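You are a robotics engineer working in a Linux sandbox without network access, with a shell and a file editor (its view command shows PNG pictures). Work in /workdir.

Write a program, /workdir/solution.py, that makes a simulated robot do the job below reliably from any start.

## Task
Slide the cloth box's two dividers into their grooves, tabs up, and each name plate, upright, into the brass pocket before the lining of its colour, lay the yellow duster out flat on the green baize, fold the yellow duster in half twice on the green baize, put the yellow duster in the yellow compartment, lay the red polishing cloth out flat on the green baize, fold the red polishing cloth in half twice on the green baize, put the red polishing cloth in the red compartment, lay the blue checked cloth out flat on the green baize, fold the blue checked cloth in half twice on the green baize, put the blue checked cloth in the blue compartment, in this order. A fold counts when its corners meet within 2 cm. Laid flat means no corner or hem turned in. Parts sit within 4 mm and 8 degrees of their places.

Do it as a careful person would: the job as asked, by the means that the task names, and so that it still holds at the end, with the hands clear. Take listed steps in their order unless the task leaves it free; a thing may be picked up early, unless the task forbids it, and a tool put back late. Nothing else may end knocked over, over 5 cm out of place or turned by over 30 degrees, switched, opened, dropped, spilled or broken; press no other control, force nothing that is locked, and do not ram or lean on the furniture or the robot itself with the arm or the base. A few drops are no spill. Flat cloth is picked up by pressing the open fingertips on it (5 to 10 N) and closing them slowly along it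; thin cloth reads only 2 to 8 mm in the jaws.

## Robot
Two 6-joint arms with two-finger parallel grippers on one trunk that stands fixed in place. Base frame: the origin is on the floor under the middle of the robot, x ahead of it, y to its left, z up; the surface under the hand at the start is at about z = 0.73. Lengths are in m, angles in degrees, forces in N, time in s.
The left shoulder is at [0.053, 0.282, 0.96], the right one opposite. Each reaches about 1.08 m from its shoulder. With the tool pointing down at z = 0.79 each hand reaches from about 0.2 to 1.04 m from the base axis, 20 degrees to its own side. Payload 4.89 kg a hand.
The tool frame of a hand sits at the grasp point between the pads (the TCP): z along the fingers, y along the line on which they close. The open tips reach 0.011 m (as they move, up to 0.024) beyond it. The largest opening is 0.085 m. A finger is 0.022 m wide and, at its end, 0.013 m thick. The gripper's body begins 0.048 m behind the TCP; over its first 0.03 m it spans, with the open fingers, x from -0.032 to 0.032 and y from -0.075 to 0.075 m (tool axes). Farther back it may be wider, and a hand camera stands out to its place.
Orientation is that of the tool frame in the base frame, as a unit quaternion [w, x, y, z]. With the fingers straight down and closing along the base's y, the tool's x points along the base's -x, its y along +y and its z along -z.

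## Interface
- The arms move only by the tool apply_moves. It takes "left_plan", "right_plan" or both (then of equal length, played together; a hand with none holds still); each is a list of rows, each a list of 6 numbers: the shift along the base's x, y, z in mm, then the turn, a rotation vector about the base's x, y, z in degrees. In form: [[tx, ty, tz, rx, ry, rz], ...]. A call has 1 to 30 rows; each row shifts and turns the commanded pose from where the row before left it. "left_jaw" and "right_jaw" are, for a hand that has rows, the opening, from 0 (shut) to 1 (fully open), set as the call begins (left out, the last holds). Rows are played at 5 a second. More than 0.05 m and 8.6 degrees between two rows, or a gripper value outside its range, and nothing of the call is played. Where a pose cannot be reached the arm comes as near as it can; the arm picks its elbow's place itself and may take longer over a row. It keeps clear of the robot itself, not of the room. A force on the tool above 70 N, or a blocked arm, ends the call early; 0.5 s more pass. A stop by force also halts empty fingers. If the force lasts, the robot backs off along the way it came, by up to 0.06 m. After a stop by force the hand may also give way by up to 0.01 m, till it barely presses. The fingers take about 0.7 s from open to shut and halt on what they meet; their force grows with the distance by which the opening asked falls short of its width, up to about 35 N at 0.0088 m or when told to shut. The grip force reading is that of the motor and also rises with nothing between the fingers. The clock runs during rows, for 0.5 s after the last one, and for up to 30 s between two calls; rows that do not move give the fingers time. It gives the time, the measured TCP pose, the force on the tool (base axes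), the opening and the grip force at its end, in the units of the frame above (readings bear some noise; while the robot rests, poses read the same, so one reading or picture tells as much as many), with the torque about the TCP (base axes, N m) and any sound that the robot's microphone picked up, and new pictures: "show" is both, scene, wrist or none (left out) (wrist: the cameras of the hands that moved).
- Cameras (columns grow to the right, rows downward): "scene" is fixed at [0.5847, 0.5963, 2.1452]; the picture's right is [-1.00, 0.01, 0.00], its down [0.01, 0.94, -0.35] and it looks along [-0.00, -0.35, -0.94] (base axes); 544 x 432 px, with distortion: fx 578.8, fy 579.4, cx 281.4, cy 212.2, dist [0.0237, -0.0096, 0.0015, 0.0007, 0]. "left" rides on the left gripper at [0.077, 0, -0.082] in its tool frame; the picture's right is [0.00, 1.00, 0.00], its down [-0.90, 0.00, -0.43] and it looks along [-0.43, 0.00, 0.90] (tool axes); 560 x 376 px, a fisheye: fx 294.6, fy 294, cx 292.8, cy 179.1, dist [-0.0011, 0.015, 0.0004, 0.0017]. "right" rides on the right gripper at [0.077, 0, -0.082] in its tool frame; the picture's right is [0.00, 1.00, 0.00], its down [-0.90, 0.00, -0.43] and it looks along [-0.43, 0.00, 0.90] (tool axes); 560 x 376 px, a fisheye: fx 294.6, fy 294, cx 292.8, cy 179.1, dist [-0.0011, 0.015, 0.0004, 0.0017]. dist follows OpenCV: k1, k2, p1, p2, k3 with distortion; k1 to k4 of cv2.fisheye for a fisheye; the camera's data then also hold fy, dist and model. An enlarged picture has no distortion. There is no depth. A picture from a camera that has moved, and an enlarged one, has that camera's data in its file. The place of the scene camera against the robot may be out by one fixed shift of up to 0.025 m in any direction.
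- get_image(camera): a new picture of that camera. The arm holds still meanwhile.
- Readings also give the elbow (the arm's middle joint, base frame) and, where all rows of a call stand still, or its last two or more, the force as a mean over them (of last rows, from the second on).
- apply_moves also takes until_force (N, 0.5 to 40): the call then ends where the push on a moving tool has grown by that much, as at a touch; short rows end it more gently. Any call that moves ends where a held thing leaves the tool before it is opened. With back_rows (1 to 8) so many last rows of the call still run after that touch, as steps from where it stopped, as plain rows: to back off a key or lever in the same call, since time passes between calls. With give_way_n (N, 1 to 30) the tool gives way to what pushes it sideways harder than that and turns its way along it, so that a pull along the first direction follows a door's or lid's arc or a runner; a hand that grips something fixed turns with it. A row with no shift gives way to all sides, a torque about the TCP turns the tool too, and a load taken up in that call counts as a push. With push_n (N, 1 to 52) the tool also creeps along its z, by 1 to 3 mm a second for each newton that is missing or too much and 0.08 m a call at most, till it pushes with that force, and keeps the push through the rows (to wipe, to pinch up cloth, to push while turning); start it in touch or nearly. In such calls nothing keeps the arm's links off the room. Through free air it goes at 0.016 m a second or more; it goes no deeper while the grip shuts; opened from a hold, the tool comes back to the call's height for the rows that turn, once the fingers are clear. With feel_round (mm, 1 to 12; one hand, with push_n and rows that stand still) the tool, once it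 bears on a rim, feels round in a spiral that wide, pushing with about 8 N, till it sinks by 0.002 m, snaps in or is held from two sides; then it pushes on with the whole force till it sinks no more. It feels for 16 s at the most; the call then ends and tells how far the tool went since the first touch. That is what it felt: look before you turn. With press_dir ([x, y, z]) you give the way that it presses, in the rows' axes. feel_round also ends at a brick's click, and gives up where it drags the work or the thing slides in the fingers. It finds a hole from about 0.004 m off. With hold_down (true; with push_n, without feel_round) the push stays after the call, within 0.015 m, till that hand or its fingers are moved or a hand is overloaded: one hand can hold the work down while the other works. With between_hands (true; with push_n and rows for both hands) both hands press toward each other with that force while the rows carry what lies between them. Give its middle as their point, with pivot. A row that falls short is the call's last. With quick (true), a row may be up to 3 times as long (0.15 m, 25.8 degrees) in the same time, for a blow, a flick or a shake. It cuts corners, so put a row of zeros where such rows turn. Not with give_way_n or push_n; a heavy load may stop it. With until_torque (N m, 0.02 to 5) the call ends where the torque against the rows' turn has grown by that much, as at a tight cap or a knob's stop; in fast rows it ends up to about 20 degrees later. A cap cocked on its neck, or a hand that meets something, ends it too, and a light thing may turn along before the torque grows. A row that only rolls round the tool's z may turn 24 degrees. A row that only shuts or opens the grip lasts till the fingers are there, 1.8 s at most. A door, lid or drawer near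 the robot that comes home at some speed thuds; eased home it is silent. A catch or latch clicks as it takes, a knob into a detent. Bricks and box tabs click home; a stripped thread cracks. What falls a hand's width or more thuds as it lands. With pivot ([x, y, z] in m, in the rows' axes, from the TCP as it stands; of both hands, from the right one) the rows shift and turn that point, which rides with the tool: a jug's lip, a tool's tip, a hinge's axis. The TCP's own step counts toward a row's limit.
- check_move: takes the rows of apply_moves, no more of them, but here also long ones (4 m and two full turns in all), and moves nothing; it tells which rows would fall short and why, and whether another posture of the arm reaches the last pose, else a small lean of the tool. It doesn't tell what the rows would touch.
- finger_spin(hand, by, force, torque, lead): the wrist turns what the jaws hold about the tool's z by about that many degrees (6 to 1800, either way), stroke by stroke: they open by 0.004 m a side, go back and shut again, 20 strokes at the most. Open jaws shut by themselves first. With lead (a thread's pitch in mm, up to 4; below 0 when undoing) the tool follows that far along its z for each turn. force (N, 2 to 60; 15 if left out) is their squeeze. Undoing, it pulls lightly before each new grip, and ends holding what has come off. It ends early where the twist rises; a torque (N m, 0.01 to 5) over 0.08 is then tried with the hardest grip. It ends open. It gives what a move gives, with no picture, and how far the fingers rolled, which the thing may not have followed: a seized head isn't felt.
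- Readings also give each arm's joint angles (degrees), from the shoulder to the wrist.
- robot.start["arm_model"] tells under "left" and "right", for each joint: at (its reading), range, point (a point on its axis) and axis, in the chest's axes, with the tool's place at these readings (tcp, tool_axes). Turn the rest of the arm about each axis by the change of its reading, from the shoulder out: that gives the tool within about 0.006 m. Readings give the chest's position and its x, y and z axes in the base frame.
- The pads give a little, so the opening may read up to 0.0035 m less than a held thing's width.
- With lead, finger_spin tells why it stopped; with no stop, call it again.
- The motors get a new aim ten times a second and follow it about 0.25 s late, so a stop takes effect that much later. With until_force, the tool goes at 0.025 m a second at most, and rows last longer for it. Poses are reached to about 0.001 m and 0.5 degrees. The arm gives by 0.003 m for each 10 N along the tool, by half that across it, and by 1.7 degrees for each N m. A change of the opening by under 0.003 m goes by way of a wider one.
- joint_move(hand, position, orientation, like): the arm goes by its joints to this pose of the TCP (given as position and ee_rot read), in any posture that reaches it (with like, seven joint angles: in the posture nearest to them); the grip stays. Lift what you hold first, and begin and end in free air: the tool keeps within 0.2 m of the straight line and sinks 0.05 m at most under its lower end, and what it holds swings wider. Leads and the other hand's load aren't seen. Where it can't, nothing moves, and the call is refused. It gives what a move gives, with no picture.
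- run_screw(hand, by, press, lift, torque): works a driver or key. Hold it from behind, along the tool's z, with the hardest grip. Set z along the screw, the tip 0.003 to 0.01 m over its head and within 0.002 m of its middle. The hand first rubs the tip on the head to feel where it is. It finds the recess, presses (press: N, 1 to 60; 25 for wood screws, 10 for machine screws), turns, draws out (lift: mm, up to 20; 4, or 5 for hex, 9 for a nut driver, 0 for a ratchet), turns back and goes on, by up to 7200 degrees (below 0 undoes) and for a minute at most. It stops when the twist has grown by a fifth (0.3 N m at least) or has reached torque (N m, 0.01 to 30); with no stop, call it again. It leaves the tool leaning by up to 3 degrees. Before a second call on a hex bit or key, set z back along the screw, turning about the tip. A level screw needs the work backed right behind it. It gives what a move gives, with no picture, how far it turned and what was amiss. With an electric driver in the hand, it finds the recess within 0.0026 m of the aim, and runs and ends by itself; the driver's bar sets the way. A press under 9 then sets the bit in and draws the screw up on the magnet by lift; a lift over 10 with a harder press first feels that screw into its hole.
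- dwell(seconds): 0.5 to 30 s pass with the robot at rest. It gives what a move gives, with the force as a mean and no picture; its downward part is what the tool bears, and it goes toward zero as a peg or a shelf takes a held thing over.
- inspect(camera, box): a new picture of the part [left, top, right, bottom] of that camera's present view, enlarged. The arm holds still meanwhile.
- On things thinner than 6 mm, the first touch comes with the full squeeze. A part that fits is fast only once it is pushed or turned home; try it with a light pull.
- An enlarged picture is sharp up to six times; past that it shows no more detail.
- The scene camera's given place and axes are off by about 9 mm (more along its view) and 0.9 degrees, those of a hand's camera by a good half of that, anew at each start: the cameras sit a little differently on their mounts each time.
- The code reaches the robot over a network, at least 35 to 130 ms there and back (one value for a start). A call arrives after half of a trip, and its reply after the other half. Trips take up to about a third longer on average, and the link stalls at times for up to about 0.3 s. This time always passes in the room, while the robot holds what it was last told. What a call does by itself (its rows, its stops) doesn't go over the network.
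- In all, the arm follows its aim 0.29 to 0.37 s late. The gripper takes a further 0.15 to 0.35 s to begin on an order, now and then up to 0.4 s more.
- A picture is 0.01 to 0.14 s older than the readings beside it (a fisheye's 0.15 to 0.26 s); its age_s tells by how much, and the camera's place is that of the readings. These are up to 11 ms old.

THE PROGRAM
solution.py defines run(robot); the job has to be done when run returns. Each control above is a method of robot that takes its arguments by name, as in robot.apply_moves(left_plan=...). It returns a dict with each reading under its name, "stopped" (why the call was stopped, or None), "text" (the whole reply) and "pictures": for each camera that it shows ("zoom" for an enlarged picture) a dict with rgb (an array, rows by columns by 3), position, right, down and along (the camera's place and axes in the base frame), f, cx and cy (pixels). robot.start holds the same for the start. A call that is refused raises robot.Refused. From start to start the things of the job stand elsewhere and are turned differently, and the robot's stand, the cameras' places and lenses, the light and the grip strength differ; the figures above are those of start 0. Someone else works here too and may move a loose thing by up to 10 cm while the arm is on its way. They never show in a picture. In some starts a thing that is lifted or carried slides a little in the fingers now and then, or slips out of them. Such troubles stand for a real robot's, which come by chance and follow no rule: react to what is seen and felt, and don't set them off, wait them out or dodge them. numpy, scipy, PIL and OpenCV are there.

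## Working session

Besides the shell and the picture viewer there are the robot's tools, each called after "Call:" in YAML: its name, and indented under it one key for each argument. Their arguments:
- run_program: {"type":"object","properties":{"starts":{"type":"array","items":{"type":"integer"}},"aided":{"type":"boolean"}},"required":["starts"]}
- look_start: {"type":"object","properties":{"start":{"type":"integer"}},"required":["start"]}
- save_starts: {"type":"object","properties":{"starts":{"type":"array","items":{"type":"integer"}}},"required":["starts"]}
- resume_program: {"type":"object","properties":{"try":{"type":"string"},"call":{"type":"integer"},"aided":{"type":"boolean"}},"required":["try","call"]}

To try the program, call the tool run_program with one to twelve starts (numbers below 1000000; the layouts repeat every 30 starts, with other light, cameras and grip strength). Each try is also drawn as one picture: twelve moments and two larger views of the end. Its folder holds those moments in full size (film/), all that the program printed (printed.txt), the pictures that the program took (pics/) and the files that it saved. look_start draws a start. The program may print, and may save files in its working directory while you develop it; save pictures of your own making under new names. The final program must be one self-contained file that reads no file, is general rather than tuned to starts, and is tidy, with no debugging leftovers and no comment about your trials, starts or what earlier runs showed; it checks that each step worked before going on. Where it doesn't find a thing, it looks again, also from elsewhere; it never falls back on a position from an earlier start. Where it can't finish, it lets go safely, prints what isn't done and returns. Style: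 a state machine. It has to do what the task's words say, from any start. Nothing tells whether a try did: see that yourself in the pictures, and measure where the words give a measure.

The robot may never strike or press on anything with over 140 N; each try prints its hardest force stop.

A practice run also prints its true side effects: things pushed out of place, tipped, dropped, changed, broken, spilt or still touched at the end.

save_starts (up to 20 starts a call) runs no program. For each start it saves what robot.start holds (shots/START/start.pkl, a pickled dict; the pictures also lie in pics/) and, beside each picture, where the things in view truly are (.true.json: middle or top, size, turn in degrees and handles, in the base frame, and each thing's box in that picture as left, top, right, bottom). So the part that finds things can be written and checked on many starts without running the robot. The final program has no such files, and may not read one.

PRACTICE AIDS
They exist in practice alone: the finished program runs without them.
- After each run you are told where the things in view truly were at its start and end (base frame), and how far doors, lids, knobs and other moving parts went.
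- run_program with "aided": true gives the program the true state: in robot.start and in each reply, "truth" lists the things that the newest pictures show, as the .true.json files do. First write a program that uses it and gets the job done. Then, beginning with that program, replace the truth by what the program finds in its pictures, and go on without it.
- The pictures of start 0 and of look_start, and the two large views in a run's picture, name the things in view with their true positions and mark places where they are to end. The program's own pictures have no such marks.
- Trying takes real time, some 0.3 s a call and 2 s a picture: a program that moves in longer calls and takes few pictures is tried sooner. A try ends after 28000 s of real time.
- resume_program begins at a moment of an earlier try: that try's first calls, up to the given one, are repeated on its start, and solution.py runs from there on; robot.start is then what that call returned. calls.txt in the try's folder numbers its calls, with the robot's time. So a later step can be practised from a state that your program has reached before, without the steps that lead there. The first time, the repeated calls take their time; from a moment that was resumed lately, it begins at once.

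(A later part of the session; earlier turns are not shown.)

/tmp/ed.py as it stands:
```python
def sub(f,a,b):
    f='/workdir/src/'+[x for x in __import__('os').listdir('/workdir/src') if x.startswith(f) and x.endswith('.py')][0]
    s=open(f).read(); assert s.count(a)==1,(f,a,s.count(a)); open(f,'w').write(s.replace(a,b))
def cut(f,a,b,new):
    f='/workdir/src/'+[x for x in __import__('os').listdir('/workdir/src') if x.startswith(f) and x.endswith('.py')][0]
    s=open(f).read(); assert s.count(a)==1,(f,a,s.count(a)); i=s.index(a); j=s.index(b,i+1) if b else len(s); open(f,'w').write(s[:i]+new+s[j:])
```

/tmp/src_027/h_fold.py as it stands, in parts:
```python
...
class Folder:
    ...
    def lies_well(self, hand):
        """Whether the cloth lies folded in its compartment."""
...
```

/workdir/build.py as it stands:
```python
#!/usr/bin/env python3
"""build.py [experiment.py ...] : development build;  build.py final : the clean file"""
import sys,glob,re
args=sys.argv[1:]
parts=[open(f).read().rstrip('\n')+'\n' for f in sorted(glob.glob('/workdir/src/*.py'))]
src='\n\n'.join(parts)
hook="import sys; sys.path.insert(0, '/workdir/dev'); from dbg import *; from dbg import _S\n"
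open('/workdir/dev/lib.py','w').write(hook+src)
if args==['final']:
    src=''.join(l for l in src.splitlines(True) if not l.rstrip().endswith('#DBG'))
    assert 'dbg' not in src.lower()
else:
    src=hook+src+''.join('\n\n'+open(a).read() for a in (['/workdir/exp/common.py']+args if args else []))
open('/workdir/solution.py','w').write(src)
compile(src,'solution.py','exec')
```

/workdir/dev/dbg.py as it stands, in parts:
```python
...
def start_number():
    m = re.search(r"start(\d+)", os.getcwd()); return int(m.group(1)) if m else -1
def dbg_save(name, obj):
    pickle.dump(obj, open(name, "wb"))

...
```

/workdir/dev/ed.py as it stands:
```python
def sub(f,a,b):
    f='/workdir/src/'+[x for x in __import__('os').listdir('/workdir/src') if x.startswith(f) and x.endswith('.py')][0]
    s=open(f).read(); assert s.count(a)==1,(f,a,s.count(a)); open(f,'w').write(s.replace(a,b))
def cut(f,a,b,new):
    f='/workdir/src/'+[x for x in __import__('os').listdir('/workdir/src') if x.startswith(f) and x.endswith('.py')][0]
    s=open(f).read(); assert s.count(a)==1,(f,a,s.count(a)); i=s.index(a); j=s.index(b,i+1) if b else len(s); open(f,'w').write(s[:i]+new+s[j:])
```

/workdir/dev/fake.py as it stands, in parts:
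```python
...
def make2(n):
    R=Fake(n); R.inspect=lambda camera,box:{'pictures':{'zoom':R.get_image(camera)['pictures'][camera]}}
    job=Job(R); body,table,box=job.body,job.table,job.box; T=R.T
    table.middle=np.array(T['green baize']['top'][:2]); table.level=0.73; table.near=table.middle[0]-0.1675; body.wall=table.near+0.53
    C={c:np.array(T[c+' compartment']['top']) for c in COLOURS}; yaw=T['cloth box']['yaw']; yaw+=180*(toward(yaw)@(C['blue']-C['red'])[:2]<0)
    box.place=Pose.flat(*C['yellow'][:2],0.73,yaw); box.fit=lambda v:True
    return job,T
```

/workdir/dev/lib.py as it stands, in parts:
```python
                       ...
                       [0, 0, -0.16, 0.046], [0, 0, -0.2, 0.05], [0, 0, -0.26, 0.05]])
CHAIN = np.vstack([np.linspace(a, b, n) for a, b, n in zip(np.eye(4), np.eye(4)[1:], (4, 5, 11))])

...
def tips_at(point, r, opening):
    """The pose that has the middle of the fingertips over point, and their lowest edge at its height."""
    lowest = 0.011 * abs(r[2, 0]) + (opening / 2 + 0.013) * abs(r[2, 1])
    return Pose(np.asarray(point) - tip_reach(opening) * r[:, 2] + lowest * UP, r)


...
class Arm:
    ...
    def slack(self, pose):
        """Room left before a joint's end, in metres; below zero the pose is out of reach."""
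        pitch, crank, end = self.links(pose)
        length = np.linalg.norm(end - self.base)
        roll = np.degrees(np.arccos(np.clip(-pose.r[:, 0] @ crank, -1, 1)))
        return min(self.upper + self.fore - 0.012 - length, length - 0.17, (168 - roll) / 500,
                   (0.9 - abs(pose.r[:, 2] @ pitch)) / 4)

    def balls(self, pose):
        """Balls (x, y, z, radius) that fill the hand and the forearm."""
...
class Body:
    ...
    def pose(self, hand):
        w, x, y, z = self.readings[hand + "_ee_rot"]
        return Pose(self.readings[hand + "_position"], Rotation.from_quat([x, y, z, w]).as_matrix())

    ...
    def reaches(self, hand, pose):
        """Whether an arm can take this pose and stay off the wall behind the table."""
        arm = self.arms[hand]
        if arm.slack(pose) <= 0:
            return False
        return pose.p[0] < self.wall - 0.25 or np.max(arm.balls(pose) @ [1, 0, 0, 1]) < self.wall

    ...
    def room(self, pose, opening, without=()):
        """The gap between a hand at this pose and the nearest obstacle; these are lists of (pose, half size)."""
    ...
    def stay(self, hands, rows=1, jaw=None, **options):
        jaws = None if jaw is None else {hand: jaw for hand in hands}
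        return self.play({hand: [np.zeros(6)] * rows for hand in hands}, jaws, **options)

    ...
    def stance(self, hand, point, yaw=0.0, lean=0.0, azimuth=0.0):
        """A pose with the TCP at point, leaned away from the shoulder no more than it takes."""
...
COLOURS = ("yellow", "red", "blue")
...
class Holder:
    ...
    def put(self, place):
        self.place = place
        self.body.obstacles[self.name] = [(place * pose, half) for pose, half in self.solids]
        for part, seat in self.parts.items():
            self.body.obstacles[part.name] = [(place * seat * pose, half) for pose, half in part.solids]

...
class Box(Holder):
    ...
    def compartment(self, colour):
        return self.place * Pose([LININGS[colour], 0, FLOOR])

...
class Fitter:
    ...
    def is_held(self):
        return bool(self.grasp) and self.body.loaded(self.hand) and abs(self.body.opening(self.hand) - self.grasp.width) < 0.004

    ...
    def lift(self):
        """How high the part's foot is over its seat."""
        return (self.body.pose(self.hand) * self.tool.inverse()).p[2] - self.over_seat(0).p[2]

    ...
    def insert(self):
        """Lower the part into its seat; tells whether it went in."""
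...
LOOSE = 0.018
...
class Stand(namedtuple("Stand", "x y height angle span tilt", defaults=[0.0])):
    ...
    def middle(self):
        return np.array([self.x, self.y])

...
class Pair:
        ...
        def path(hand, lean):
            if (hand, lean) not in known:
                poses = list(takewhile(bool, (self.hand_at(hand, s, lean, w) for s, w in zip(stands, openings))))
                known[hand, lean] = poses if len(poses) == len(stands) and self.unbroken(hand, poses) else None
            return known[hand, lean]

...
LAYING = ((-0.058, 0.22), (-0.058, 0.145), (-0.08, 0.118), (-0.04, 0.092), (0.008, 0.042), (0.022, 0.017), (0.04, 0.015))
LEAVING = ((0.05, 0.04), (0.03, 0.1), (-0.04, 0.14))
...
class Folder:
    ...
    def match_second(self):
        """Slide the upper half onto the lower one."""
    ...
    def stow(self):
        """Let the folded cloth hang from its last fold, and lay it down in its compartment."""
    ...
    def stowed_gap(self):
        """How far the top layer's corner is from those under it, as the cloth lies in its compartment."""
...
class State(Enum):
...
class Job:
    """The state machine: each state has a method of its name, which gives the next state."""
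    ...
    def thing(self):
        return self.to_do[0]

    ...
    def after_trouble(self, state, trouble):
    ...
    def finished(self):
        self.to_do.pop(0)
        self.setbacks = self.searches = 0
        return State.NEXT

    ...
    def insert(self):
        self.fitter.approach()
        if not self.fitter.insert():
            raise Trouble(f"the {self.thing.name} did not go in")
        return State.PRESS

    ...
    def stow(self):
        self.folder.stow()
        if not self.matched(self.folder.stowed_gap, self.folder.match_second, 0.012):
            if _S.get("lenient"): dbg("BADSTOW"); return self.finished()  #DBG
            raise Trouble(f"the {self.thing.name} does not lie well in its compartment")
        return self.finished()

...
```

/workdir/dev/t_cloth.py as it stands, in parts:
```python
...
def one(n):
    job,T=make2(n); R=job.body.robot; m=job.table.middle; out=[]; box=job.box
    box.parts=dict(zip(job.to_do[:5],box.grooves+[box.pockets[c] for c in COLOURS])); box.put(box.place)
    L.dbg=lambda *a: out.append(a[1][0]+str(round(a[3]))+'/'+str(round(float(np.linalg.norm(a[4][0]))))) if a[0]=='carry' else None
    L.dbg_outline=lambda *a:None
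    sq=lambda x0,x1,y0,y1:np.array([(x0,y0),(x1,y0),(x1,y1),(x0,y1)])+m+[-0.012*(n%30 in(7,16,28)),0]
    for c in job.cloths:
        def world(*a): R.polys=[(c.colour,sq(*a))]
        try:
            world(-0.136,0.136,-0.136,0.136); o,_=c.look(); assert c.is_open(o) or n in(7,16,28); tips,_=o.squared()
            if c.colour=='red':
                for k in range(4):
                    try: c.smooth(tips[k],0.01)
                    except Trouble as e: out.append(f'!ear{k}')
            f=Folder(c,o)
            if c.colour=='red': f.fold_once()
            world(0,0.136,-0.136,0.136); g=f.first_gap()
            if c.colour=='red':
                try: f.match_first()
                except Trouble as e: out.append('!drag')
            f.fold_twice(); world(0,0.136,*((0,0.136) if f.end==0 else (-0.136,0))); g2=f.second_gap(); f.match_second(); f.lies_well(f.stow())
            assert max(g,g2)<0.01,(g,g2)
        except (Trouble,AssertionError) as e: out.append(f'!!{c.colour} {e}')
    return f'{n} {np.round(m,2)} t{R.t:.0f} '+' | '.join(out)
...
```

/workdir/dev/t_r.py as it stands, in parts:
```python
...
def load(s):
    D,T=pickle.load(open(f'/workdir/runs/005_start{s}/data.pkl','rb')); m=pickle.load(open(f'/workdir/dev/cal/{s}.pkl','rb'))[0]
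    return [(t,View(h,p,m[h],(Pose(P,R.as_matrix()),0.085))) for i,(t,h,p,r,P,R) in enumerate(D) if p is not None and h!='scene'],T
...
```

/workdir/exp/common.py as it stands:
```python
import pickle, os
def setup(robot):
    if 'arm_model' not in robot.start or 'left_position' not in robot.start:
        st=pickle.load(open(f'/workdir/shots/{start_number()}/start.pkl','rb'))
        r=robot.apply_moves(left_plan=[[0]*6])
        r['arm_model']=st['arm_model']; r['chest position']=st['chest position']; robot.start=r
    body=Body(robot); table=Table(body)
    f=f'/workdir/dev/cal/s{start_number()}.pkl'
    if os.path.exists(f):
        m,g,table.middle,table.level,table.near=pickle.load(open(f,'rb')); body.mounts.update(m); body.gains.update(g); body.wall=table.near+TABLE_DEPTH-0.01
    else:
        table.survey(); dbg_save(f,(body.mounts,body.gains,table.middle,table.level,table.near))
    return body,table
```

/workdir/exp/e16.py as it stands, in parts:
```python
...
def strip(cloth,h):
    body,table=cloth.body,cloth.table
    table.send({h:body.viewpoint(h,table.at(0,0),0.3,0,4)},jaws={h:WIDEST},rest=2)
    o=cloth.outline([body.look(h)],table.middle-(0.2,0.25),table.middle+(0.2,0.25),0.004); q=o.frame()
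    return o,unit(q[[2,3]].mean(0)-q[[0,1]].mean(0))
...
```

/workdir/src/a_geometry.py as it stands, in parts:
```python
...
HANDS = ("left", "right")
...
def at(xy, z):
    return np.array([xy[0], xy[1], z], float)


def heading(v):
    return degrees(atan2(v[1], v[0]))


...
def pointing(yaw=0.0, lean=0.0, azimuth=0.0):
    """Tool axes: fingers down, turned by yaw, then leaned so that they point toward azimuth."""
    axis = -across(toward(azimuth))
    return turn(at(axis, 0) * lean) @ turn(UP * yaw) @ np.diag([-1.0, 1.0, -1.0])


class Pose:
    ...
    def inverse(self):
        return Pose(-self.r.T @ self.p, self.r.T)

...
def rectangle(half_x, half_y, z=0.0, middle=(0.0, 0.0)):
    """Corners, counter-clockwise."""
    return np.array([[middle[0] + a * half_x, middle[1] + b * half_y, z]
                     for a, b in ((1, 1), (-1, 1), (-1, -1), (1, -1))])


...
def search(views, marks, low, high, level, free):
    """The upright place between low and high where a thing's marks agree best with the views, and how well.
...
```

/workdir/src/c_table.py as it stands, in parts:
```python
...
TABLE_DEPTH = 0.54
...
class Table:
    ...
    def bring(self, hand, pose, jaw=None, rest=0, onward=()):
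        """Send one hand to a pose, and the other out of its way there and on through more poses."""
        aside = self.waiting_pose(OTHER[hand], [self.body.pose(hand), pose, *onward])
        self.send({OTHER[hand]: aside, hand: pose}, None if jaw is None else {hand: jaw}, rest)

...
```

```bash
cd /workdir && cat dev/fake.py | head -90; cat dev/sumc.py
```

```text
"""a kinematic stand-in for dry runs: perfect arms, flat painted world"""
import sys; sys.path.insert(0,'/workdir/dev')
import lib as L; from lib import *; from dbg import _S; _S['off']=True
import pickle; from lay import truth
RGB={'yellow':(200,160,40),'red':(170,50,55),'blue':(50,90,170),'green':(45,95,65)}
class Fake:
    class Refused(Exception): pass
    def __init__(s,n):
        s.start=pickle.load(open(f'/workdir/shots/{n}/start.pkl','rb')); s.r=dict(s.start); s.T=truth(n); s.polys=[]; s.t=0; s.calls=0
        s.P={h:Pose(s.r[h+'_position'],pointing()) for h in HANDS}; s.w={h:0.085 for h in HANDS}
        s.cam={h:s.P[h].inverse()*View(h,s.start['pictures'][h]).given for h in HANDS}; s.trace=[]
    def apply_moves(s,**k):
        stopped=None
        for h in HANDS:
            rows=k.get(h+'_plan',[]); assert len(rows)<=30
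            if k.get('until_force',99)<10 and rows: rows=rows[:2]; stopped='touch'
            for r in rows:
                lim=3 if k.get('quick') else 1; assert np.linalg.norm(r[:3])<=50*lim+1e-6 and np.linalg.norm(r[3:])<=8.6*lim+1e-6,r
                s.P[h]=Pose(s.P[h].p+np.array(r[:3])/1000,turn(r[3:])@s.P[h].r)
            if h+'_jaw' in k: assert rows; s.w[h]=max(k[h+'_jaw']*0.085,0.003)
            x,y,z,w=Rotation.from_matrix(s.P[h].r).as_quat()
            s.r.update({h+'_position':s.P[h].p.tolist(),h+'_ee_rot':[w,x,y,z],h+'_opening':s.w[h],h+'_contact_force':[0,0,7 if 'push_n' in k else 0]})
        s.t+=0.7+0.2*max(len(k.get(h+'_plan',[])) for h in HANDS); s.calls+=1; s.r.update(stopped=stopped,t=s.t,text=''); s.trace.append(dict(s.P)); return dict(s.r)
    def check_move(s,**k): return {'text':'every row is in reach'}
    def get_image(s,camera):
        p=dict(s.start['pictures'][camera]); c=s.P[camera]*s.cam[camera]
        p.update(position=c.p,right=c.r[:,0],down=c.r[:,1],along=c.r[:,2]); v=View(camera,p); im=np.full((376,560,3),190,np.uint8)
        b=np.array(s.T['green baize']['top'][:2])
        for col,poly in [('green',rectangle(*BAIZE_HALF,0,b))]+s.polys:
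            pts=np.vstack([np.linspace(at(a,0.732),at(b,0.732),30) for a,b in sides(poly)]); cv2.fillPoly(im,[np.round(v.project(pts)*16).astype(np.int32)],RGB[col],cv2.LINE_AA,4)
        p['rgb']=im; return {'pictures':{camera:p}}
def make(n):
    R=Fake(n); body=Body(R); table=Table(body); T=R.T; table.middle=np.array(T['green baize']['top'][:2]); table.level=0.73; table.near=table.middle[0]-0.1675; body.wall=table.near+0.53
    c=np.array(T['yellow compartment']['top']); box=Pose.flat(c[0],c[1],table.level,T['cloth box']['yaw'])
    B=lambda P,x,y,hx,hy,h:(P*Pose([x,y,0]),np.array([hx,hy,h]))
    body.obstacles['box']=[B(box,0,0,0.269,0.0955,0.05)]+[B(box,x,-0.1,0.0435,0.0095,0.026) for x in (-0.176,0,0.176)]+[B(box,x,-0.0965,0.035,0.008,0.07) for x in (-0.176,0,0.176)]
    return body,table,T
def make2(n):
    R=Fake(n); R.inspect=lambda camera,box:{'pictures':{'zoom':R.get_image(camera)['pictures'][camera]}}
    job=Job(R); body,table,box=job.body,job.table,job.box; T=R.T
    table.middle=np.array(T['green baize']['top'][:2]); table.level=0.73; table.near=table.middle[0]-0.1675; body.wall=table.near+0.53
    C={c:np.array(T[c+' compartment']['top']) for c in COLOURS}; yaw=T['cloth box']['yaw']; yaw+=180*(toward(yaw)@(C['blue']-C['red'])[:2]<0)
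    box.place=Pose.flat(*C['yellow'][:2],0.73,yaw); box.fit=lambda v:True
    return job,T
import sys,re,glob
run=sys.argv[1]
for d in sorted(glob.glob(f'/workdir/runs/{run}_start*'),key=lambda d:int(d.split('start')[1])):
    out=[]; last=None; lasttr=None
    for l in open(d+'/log.txt'):
        m=re.match(r'\[c(\d+) t(\d+) r(\d+)\] (.*)',l)
        if not m: continue
        c,t,r,s=m.groups()
        if s.startswith('STATE'):
            w=s.split()
            if len(w)>2 and w[2]!=last and w[-1] not in('plate','divider'): last=w[2]; out.append(f'\n   {last.upper()}@{t}')
            if w[1]=='FETCH': out.append('F')
        elif s.startswith('hold '): out.append(s.split()[1][:2])
        elif s.startswith('heap'): out.append('H')
        elif s.startswith('ear'): out.append('E'+s.split()[1])
        elif s.startswith('FLAT'): out.append(f'FLAT@{t}')
        elif s.startswith('GAP'): out.append(f'g{s[3]}={float(s.split()[1])*1000:.0f}')
        elif s.startswith('grip'): out.append(f'w{float(s.split()[2])*1000:.1f}')
        elif s.startswith('STOWED'): out.append(f'STOWED@{t}')
        elif s.startswith('TROUBLE'):
            if s!=lasttr or 'RECOVER' not in s: out.append(f'!c{c}:'+s[8:].replace('the ','')[:42]+'!')
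            lasttr=s
        elif s.startswith(('BUG','SKIP')): out.append(s[:30])
    print(d.split('start')[1],f'(t{t} r{r})',' '.join(out))
```

```bash
cd /workdir && python3 - <<'E'
s=open('dev/t_cloth.py').read()
s=s.replace("f.match_second(); f.lies_well(f.stow())","f.match_second(); R.polys=[]; f.stow(); pc=box.compartment(c.colour).p; R.polys=[(c.colour,rectangle(0.068,0.068,0,pc)[:,:2])]; g3=f.stowed_gap(); f.match_second(); out.append('g3=%.0f'%(g3*1000))")
open('dev/t_cloth.py','w').write(s)
s=open('dev/sumc.py').read()
s=s.replace("elif s.startswith(('BUG','SKIP')): out.append(s[:30])","elif s.startswith(('BUG','SKIP','BADSTOW','DROP','SEATED')): out.append(s[:30])")
open('dev/sumc.py','w').write(s)
E
python3 build.py exp/e20.py && cd dev && time python3 t_cloth.py 2>&1 | tail -40
```

```text
0 [0.62 0.04] t318 r29/32 | r29/32 | g3=2 | l32/32 | l32/32 | g3=2 | r23/24 | r23/24 | g3=2
1 [ 0.62 -0.11] t321 r32/32 | r32/32 | g3=3 | l23/24 | l23/24 | g3=2 | r38/40 | r38/40 | g3=2
2 [ 0.57 -0.06] t322 l22/24 | l22/24 | g3=2 | l13/16 | l13/16 | g3=2 | r31/32 | r31/32 | g3=2
3 [0.47 0.34] t328 l31/32 | l31/32 | g3=2 | l29/32 | l29/32 | g3=2 | l33/32 | l33/32 | g3=3
4 [0.52 0.09] t327 r28/32 | r28/32 | g3=2 | r35/40 | r35/40 | g3=2 | r30/32 | r30/32 | g3=3
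5 [0.52 0.09] t325 r23/24 | r23/24 | g3=2 | r28/32 | r28/32 | g3=2 | r22/24 | r22/24 | g3=3
6 [ 0.52 -0.06] t322 l28/32 | l28/32 | g3=2 | l29/32 | l29/32 | g3=2 | r31/32 | r31/32 | g3=2
7 [0.67 0.04] t291 r15/8 | r15/8 | g3=2 | r1/0 | r1/0 | g3=2 | l9/0 | l9/0 | g3=3
8 [0.52 0.09] t324 r21/24 | r21/24 | g3=2 | r20/24 | r20/24 | g3=2 | r22/24 | r22/24 | g3=3
9 [0.57 0.04] t209 !!yellow no hand can take the yellow duster to its compartment | !!red no hand can take the red polishing cloth to its compartment | !!blue no hand can take the blue checked cloth to its compartment
10 [0.52 0.09] t327 r37/40 | r37/40 | g3=2 | r28/32 | r28/32 | g3=2 | r38/40 | r38/40 | g3=2
11 [ 0.47 -0.06] t325 l20/24 | l20/24 | g3=2 | l13/16 | l13/16 | g3=2 | r23/24 | r23/24 | g3=2
12 [ 0.52 -0.06] t322 l12/16 | l12/16 | g3=2 | l21/24 | l21/24 | g3=2 | r15/16 | r15/16 | g3=3
13 [ 0.62 -0.01] t317 r24/24 | r24/24 | g3=2 | l21/24 | l21/24 | g3=2 | r27/24 | r27/24 | g3=2
14 [ 0.57 -0.16] t325 r18/16 | r18/16 | g3=2 | l23/24 | l23/24 | g3=2 | r14/16 | r14/16 | g3=2
15 [ 0.52 -0.01] t322 l28/32 | l28/32 | g3=2 | l29/32 | l29/32 | g3=2 | r31/32 | r31/32 | g3=2
16 [ 0.62 -0.01] t288 r3/0 | r3/0 | g3=2 | r0/0 | r0/0 | g3=2 | l-2/0 | l-2/0 | g3=2
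17 [ 0.62 -0.11] t321 r40/40 | r40/40 | g3=2 | l39/40 | l39/40 | g3=2 | r38/40 | r38/40 | g3=2
18 [ 0.62 -0.01] t321 l29/32 | l29/32 | g3=3 | l38/40 | l38/40 | g3=2 | r23/24 | r23/24 | g3=2
19 [ 0.67 -0.06] t318 r24/24 | r24/24 | g3=2 | l23/24 | l23/24 | g3=2 | r23/24 | r23/24 | g3=2
20 [ 0.62 -0.01] t317 r25/24 | r25/24 | g3=2 | l38/40 | l38/40 | g3=2 | r23/24 | r23/24 | g3=2
21 [0.62 0.04] t318 r21/24 | r21/24 | g3=2 | l32/32 | l32/32 | g3=2 | r14/16 | r14/16 | g3=2
22 [ 0.52 -0.06] t321 l20/24 | l20/24 | g3=2 | l29/32 | l29/32 | g3=2 | r15/16 | r15/16 | g3=2
23 [ 0.52 -0.06] t322 l12/16 | l12/16 | g3=2 | l21/24 | l21/24 | g3=2 | r13/8 | r13/8 | g3=2
24 [ 0.57 -0.01] t321 l20/24 | l20/24 | g3=2 | l21/24 | l21/24 | g3=2 | r23/24 | r23/24 | g3=2
25 [0.52 0.04] t326 r12/16 | r12/16 | g3=2 | r27/32 | r27/32 | g3=2 | r-2/0 | r-2/0 | g3=2
26 [ 0.57 -0.26] t323 r23/24 | r23/24 | g3=2 | r33/32 | r33/32 | g3=2 | r14/16 | r14/16 | g3=2
27 [ 0.62 -0.01] t317 r25/24 | r25/24 | g3=2 | l20/16 | l20/16 | g3=2 | r39/40 | r39/40 | g3=2
28 [ 0.52 -0.01] t308 l4/8 | l4/8 | g3=2 | l-3/0 | l-3/0 | g3=2 | r21/16 | r21/16 | g3=2
29 [ 0.52 -0.01] t322 l36/40 | l36/40 | g3=2 | l37/40 | l37/40 | g3=2 | r39/40 | r39/40 | g3=2
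real	4m36.849s
user	8m10.968s
sys	0m19.431s
```

```bash
cd /workdir/dev && cat > t_stow2.py <<'E'
from fake import *
for n in [int(a) for a in sys.argv[1:]]:
    job,T=make2(n); box=job.box; body=job.body; table=job.table
    box.parts=dict(zip(job.to_do[:5],box.grooves+[box.pockets[c] for c in COLOURS])); box.put(box.place)
    print(n,'box',box.place.p-table.at(0,0),box.place.yaw,'wall',body.wall-table.middle[0])
    for c in COLOURS[:1]:
        place=box.compartment(c); way=place.r[:2,1]*np.sign(place.r[0,1])
        for hand,q in product(HANDS,(90,-90)):
            for lean in range(0,49,8):
                s=''
                for far,h in LAYING+LEAVING:
                    r=pointing(heading(way)+q,lean,heading(way)); pose=tips_at(at(place.p[:2]+way*far,table.level+h),r,LOOSE); arm=body.arms[hand]
                    b=arm.balls(pose)@[1,0,0,1]
                    s+=' '+('S' if arm.slack(pose)<=0 else '')+(f'W{b.argmax()}:{(b.max()-body.wall)*1000:.0f}' if b.max()>body.wall else '')+(f'R{body.room(pose,LOOSE)*1000:.0f}' if body.room(pose,LOOSE)<=0.003 else '')+'.'
                print(c,hand,q,lean,s)
E
python3 t_stow2.py 9; python3 t_stow2.py 17 | head -15
```

```text
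9 box [ 0.284 -0.096  0.   ] -90.0 wall 0.36250000000000004
yellow left 90 0  S. . . . S. SW3:11. SW3:29. SW3:39. SW3:19. .
yellow left 90 8  . . . . . W3:1. SW3:19. SW3:29. SW3:9. .
yellow left 90 16  . . . . . . W3:9. W3:19. . .
yellow left 90 24  . . . . . . W1:1. W1:11. . .
yellow left 90 32  . . . . . . . W1:7. . .
yellow left 90 40  . . . . . . . W1:2. . .
yellow left 90 48  . . . . R1. R-1. . . . .
yellow left -90 0  S. . . . S. SW2:11. SW2:29. SW2:39. SW2:19. .
yellow left -90 8  . . . . . W2:1. SW2:19. SW2:29. SW2:9. .
yellow left -90 16  . . . . . . W2:9. W2:19. . .
yellow left -90 24  . . . . . . W0:1. W0:11. . .
yellow left -90 32  . . . . . . . W0:7. . .
yellow left -90 40  . . . . . . . W0:2. . .
yellow left -90 48  . . . . R1. R-1. . . . .
yellow right 90 0  . . . . . W3:11. W3:29. SW3:39. W3:19. .
yellow right 90 8  . . . . . W3:1. W3:19. W3:29. W3:9. .
yellow right 90 16  . . . . . . W3:9. W3:19. . .
yellow right 90 24  . . . . . . W1:1. W1:11. . .
yellow right 90 32  . . . . . . . W1:7. . .
yellow right 90 40  . . . . . . . W1:2. . .
yellow right 90 48  . . . . R1. R-1. . . . .
yellow right -90 0  . . . . . W2:11. W2:29. SW2:39. W2:19. .
yellow right -90 8  . . . . . W2:1. W2:19. W2:29. W2:9. .
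yellow right -90 16  . . . . . . W2:9. W2:19. . .
yellow right -90 24  . . . . . . W0:1. W0:11. . .
yellow right -90 32  . . . . . . . W0:7. . .
yellow right -90 40  . . . . . . . W0:2. . .
yellow right -90 48  . . . . R1. R-1. . . . .
17 box [ 0.281 -0.085  0.   ] -90.0 wall 0.36250000000000004
yellow left 90 0  S. S. S. S. S. SW3:8. SW3:25. SW3:35. SW3:16. S.
yellow left 90 8  S. S. S. S. S. S. SW3:16. SW3:26. SW3:6. S.
yellow left 90 16  S. S. S. S. S. S. SW3:6. SW3:16. S. S.
yellow left 90 24  S. S. . S. S. S. S. SW1:8. S. S.
yellow left 90 32  S. . . . S. S. S. SW1:4. S. S.
yellow left 90 40  . . . . S. S. S. S. S. .
yellow left 90 48  . . . . SR1. SR-1. S. S. S. .
yellow left -90 0  S. S. S. S. S. SW2:8. SW2:25. SW2:35. SW2:16. S.
yellow left -90 8  S. S. S. S. S. S. SW2:16. SW2:26. SW2:6. S.
yellow left -90 16  S. S. S. S. S. S. SW2:6. SW2:16. S. S.
yellow left -90 24  S. S. . S. S. S. S. SW0:8. S. S.
yellow left -90 32  S. . . . S. S. S. SW0:4. S. S.
yellow left -90 40  . . . . S. S. S. S. S. .
yellow left -90 48  . . . . SR1. SR-1. S. S. S. .
```

```bash
cd /workdir && python3 - <<'E'
import sys; sys.path.insert(0,'dev')
from ed import *
sub('b_','np.max(arm.balls(pose) @ [1, 0, 0, 1]) < self.wall','np.max(arm.balls(pose)[FINGER_BALLS:] @ [1, 0, 0, 1]) < self.wall')
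sub('b_','CHAIN = np.vstack','FINGER_BALLS = 4\nCHAIN = np.vstack')
E
python3 build.py exp/e20.py && cd dev && time python3 t_cloth.py 9 17 10 0 2>&1 | tail -40
```

```text
9 [0.57 0.04] t323 r21/24 | r21/24 | g3=2 | r22/24 | r22/24 | g3=2 | r23/24 | r23/24 | g3=2
17 [ 0.62 -0.11] t321 r24/24 | r24/24 | g3=2 | l23/24 | l23/24 | g3=2 | r22/24 | r22/24 | g3=2
10 [0.52 0.09] t321 r21/24 | r21/24 | g3=2 | l16/16 | l16/16 | g3=2 | r22/24 | r22/24 | g3=2
0 [0.62 0.04] t318 r13/16 | r13/16 | g3=2 | l24/24 | l24/24 | g3=2 | r15/16 | r15/16 | g3=2
real	0m36.338s
user	1m4.822s
sys	0m3.325s
```

```bash
cd /workdir && cat > exp/dj.py <<'E'
import pickle, os, traceback
class DevJob(Job):
    cap=800; rigid=True; cloth=True; rotate=True; drops=0.0; skip=12; order=None
    def survey(self):
        body,table=self.body,self.table; S=start_number(); f=f'/workdir/dev/cal/s{S}.pkl'; real=table.survey
        def cached():
            if os.path.exists(f):
                m,g,table.middle,table.level,table.near=pickle.load(open(f,'rb')); body.mounts.update(m); body.gains.update(g); body.wall=table.near+TABLE_DEPTH-0.01
            else:
                real(); dbg_save(f,(body.mounts,body.gains,table.middle,table.level,table.near))
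        table.survey=cached; state=Job.survey(self); dbg('cloths',[c.middle for c in self.cloths])
        parts=self.to_do[:5] if self.rigid else []
        if self.order: parts=[parts[k] for k in self.order]
        k=(S+S//3)%3 if self.rotate else 0
        self.to_do=parts+(self.cloths[k:]+self.cloths[:k] if self.cloth else [])
        if self.drops: self.arm_drops(S)
        return state
    def arm_drops(self,S):
        body=self.body; real=body.play; rng=np.random.default_rng(S+SEED); st={'due':None,'n':{}}
        def play(rows,jaws=None,**o):
            f=self.fitter
            if not (f and f.is_held()):
                st['due']=None; return real(rows,jaws,**o)
            t=body.readings['t']; name=f.part.name
            if st['due'] is None:
                p=self.drops if name not in st['n'] else 0.0
                st['n'][name]=1; st['due']=t+rng.uniform(1.5,12 if 'divider' in name else 26) if rng.random()<p else 1e9
            n=max(len(r) for r in rows.values()); k=int((st['due']-t)/0.2)
            if k>=n+3 or jaws or 'until_force' in o and k>0 and f.lift()<0.03: return real(rows,jaws,**o)
            if k>0: real({h:list(r)[:k] for h,r in rows.items()},jaws,**o)
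            dbg('DROP',name,(body.pose(f.hand)*(f.tool or f.grasp.tool).inverse())(f.part.middle)-self.table.at(0,0))
            st['due']=None; real({f.hand:[np.zeros(6)]*2},{f.hand:min(f.grasp.width+0.014,0.085)}); real({f.hand:[np.zeros(6)]},{f.hand:0})
            return False
        body.play=play
    def run(self):
        state=State.SURVEY
        while state is not State.DONE and self.body.readings['t']<self.cap:
            dbg("STATE", state.name, self.to_do and self.thing.name)
            try: state=getattr(self,state.name.lower())()
            except (Trouble,self.body.robot.Refused) as e: state=self.after_trouble(state,e)
            except (ValueError,TypeError,LookupError,AttributeError,NameError,cv2.error) as e:
                dbg('BUG',traceback.format_exc()); self.setbacks+=5; state=self.after_trouble(state,e)
            if self.to_do and isinstance(self.thing,Part) and (self.setbacks>self.skip or self.searches>self.skip):
                dbg('SKIP',self.thing.name)
                if self.fitter and self.fitter.is_held():
                    h=self.fitter.hand; self.table.bring(h,self.body.stance(h,self.table.at(0.3,-0.4 if h=='right' else 0.45,0.12))); self.body.stay([h],1,jaw=0.085)
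                state=self.finished()
E
cat > exp/e21.py <<'E'
SEED=0
def run(robot):
    S=start_number(); j=DevJob(robot); j.cloth=False; j.drops=1.0; j.cap=450; j.skip=7
    j.order=[2,3,4,0,1] if S%3 else None
    j.run()
E
cat > dev/sumr.py <<'E'
import sys,re,glob
run=sys.argv[1]
AB={'TAKE':'T','GAUGE':'G','INSERT':'I','PRESS':'P','SEARCH':'S','PICK_UP':'U','HAND_OVER':'H','LAY_DOWN':'L','RECOVER':'','NEXT':'','SURVEY':'','GIVE_UP':'GIVEUP'}
for d in sorted(glob.glob(f'/workdir/runs/{run}_start*'),key=lambda d:int(d.split('start')[1])):
    if sys.argv[2:] and d.split('start')[1] not in sys.argv[2:]: continue
    out=[]; last=None; lines=open(d+'/log.txt').read().split('\n')
    for i,l in enumerate(lines):
        m=re.match(r'\[c(\d+) t(\d+) r(\d+)\] (.*)',l)
        if not m: continue
        c,t,r,s=m.groups()
        if s.startswith('STATE'):
            w=s.split(None,2)
            if w[1]=='FETCH': break
            if w[2]!=last and w[1]=='TAKE': last=w[2]; out.append(f'\n   {last[:6]+last.split()[-1][:3]}@{t}')
            out.append(AB.get(w[1],''))
        elif s.startswith('DROP'): out.append(f'DROP')
        elif 'left the tool' in s: out.append('SLIP')
        elif s.startswith('found'):
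            m=re.search(r"tilt ([\d.]+) score \[\s*([-\d.]+)\s*\](?:.*'off', (\[.*?\]), ([^)]*))?",s); out.append(f'(c{c} ti{float(m[1]):.0f} s{float(m[2]):.2f} {m[3] and [round(v) for v in eval(m[3])]})'.replace(', ',','))
        elif s.startswith('word'): out.append('w'+'/'.join(f'{float(v)*100:.0f}' for v in s[6:].strip('[] ').split()))
        elif s.startswith('pick'): w=s.split(); out.append(f'{w[1][0]}{float(w[2])*1000:.0f}{w[3][0]}')
        elif s.startswith('nudge'): out.append('nudge')
        elif s.startswith('SEATED'): out.append(f'OK@{t}')
        elif s.startswith('TROUBLE') and not (out and out[-1] in('DROP','SLIP')): out.append(f'!c{c}:'+re.sub(r'\w+ (name plate|divider)','X',s[8:].replace('the ',''))[:44]+'!')
        elif s.startswith('BUG'):
            j=i+1
            while lines[j].startswith(' '): j+=1
            out.append('BUG '+lines[j][:80]+' '+[x for x in lines[i:j] if 'File' in x and 'solution' in x][-1].split(',',1)[1])
        elif s.startswith('SKIP'): out.append('SKIP')
    print(d.split('start')[1],f'(t{t} r{r})',' '.join(o for o in out if o))
E
python3 build.py exp/dj.py exp/e21.py && ls dev/cal | tr '\n' ' '
```

```text
0.pkl 1.pkl 19.pkl 2.pkl 26.pkl 3.pkl 4.pkl 5.pkl 6.pkl 7.pkl 8.pkl 9.pkl gains.pkl s0.pkl s11.pkl s12.pkl s16.pkl s17.pkl s19.pkl s2.pkl s21.pkl s26.pkl s27.pkl s28.pkl s3.pkl s4.pkl s7.pkl s9.pkl 
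```

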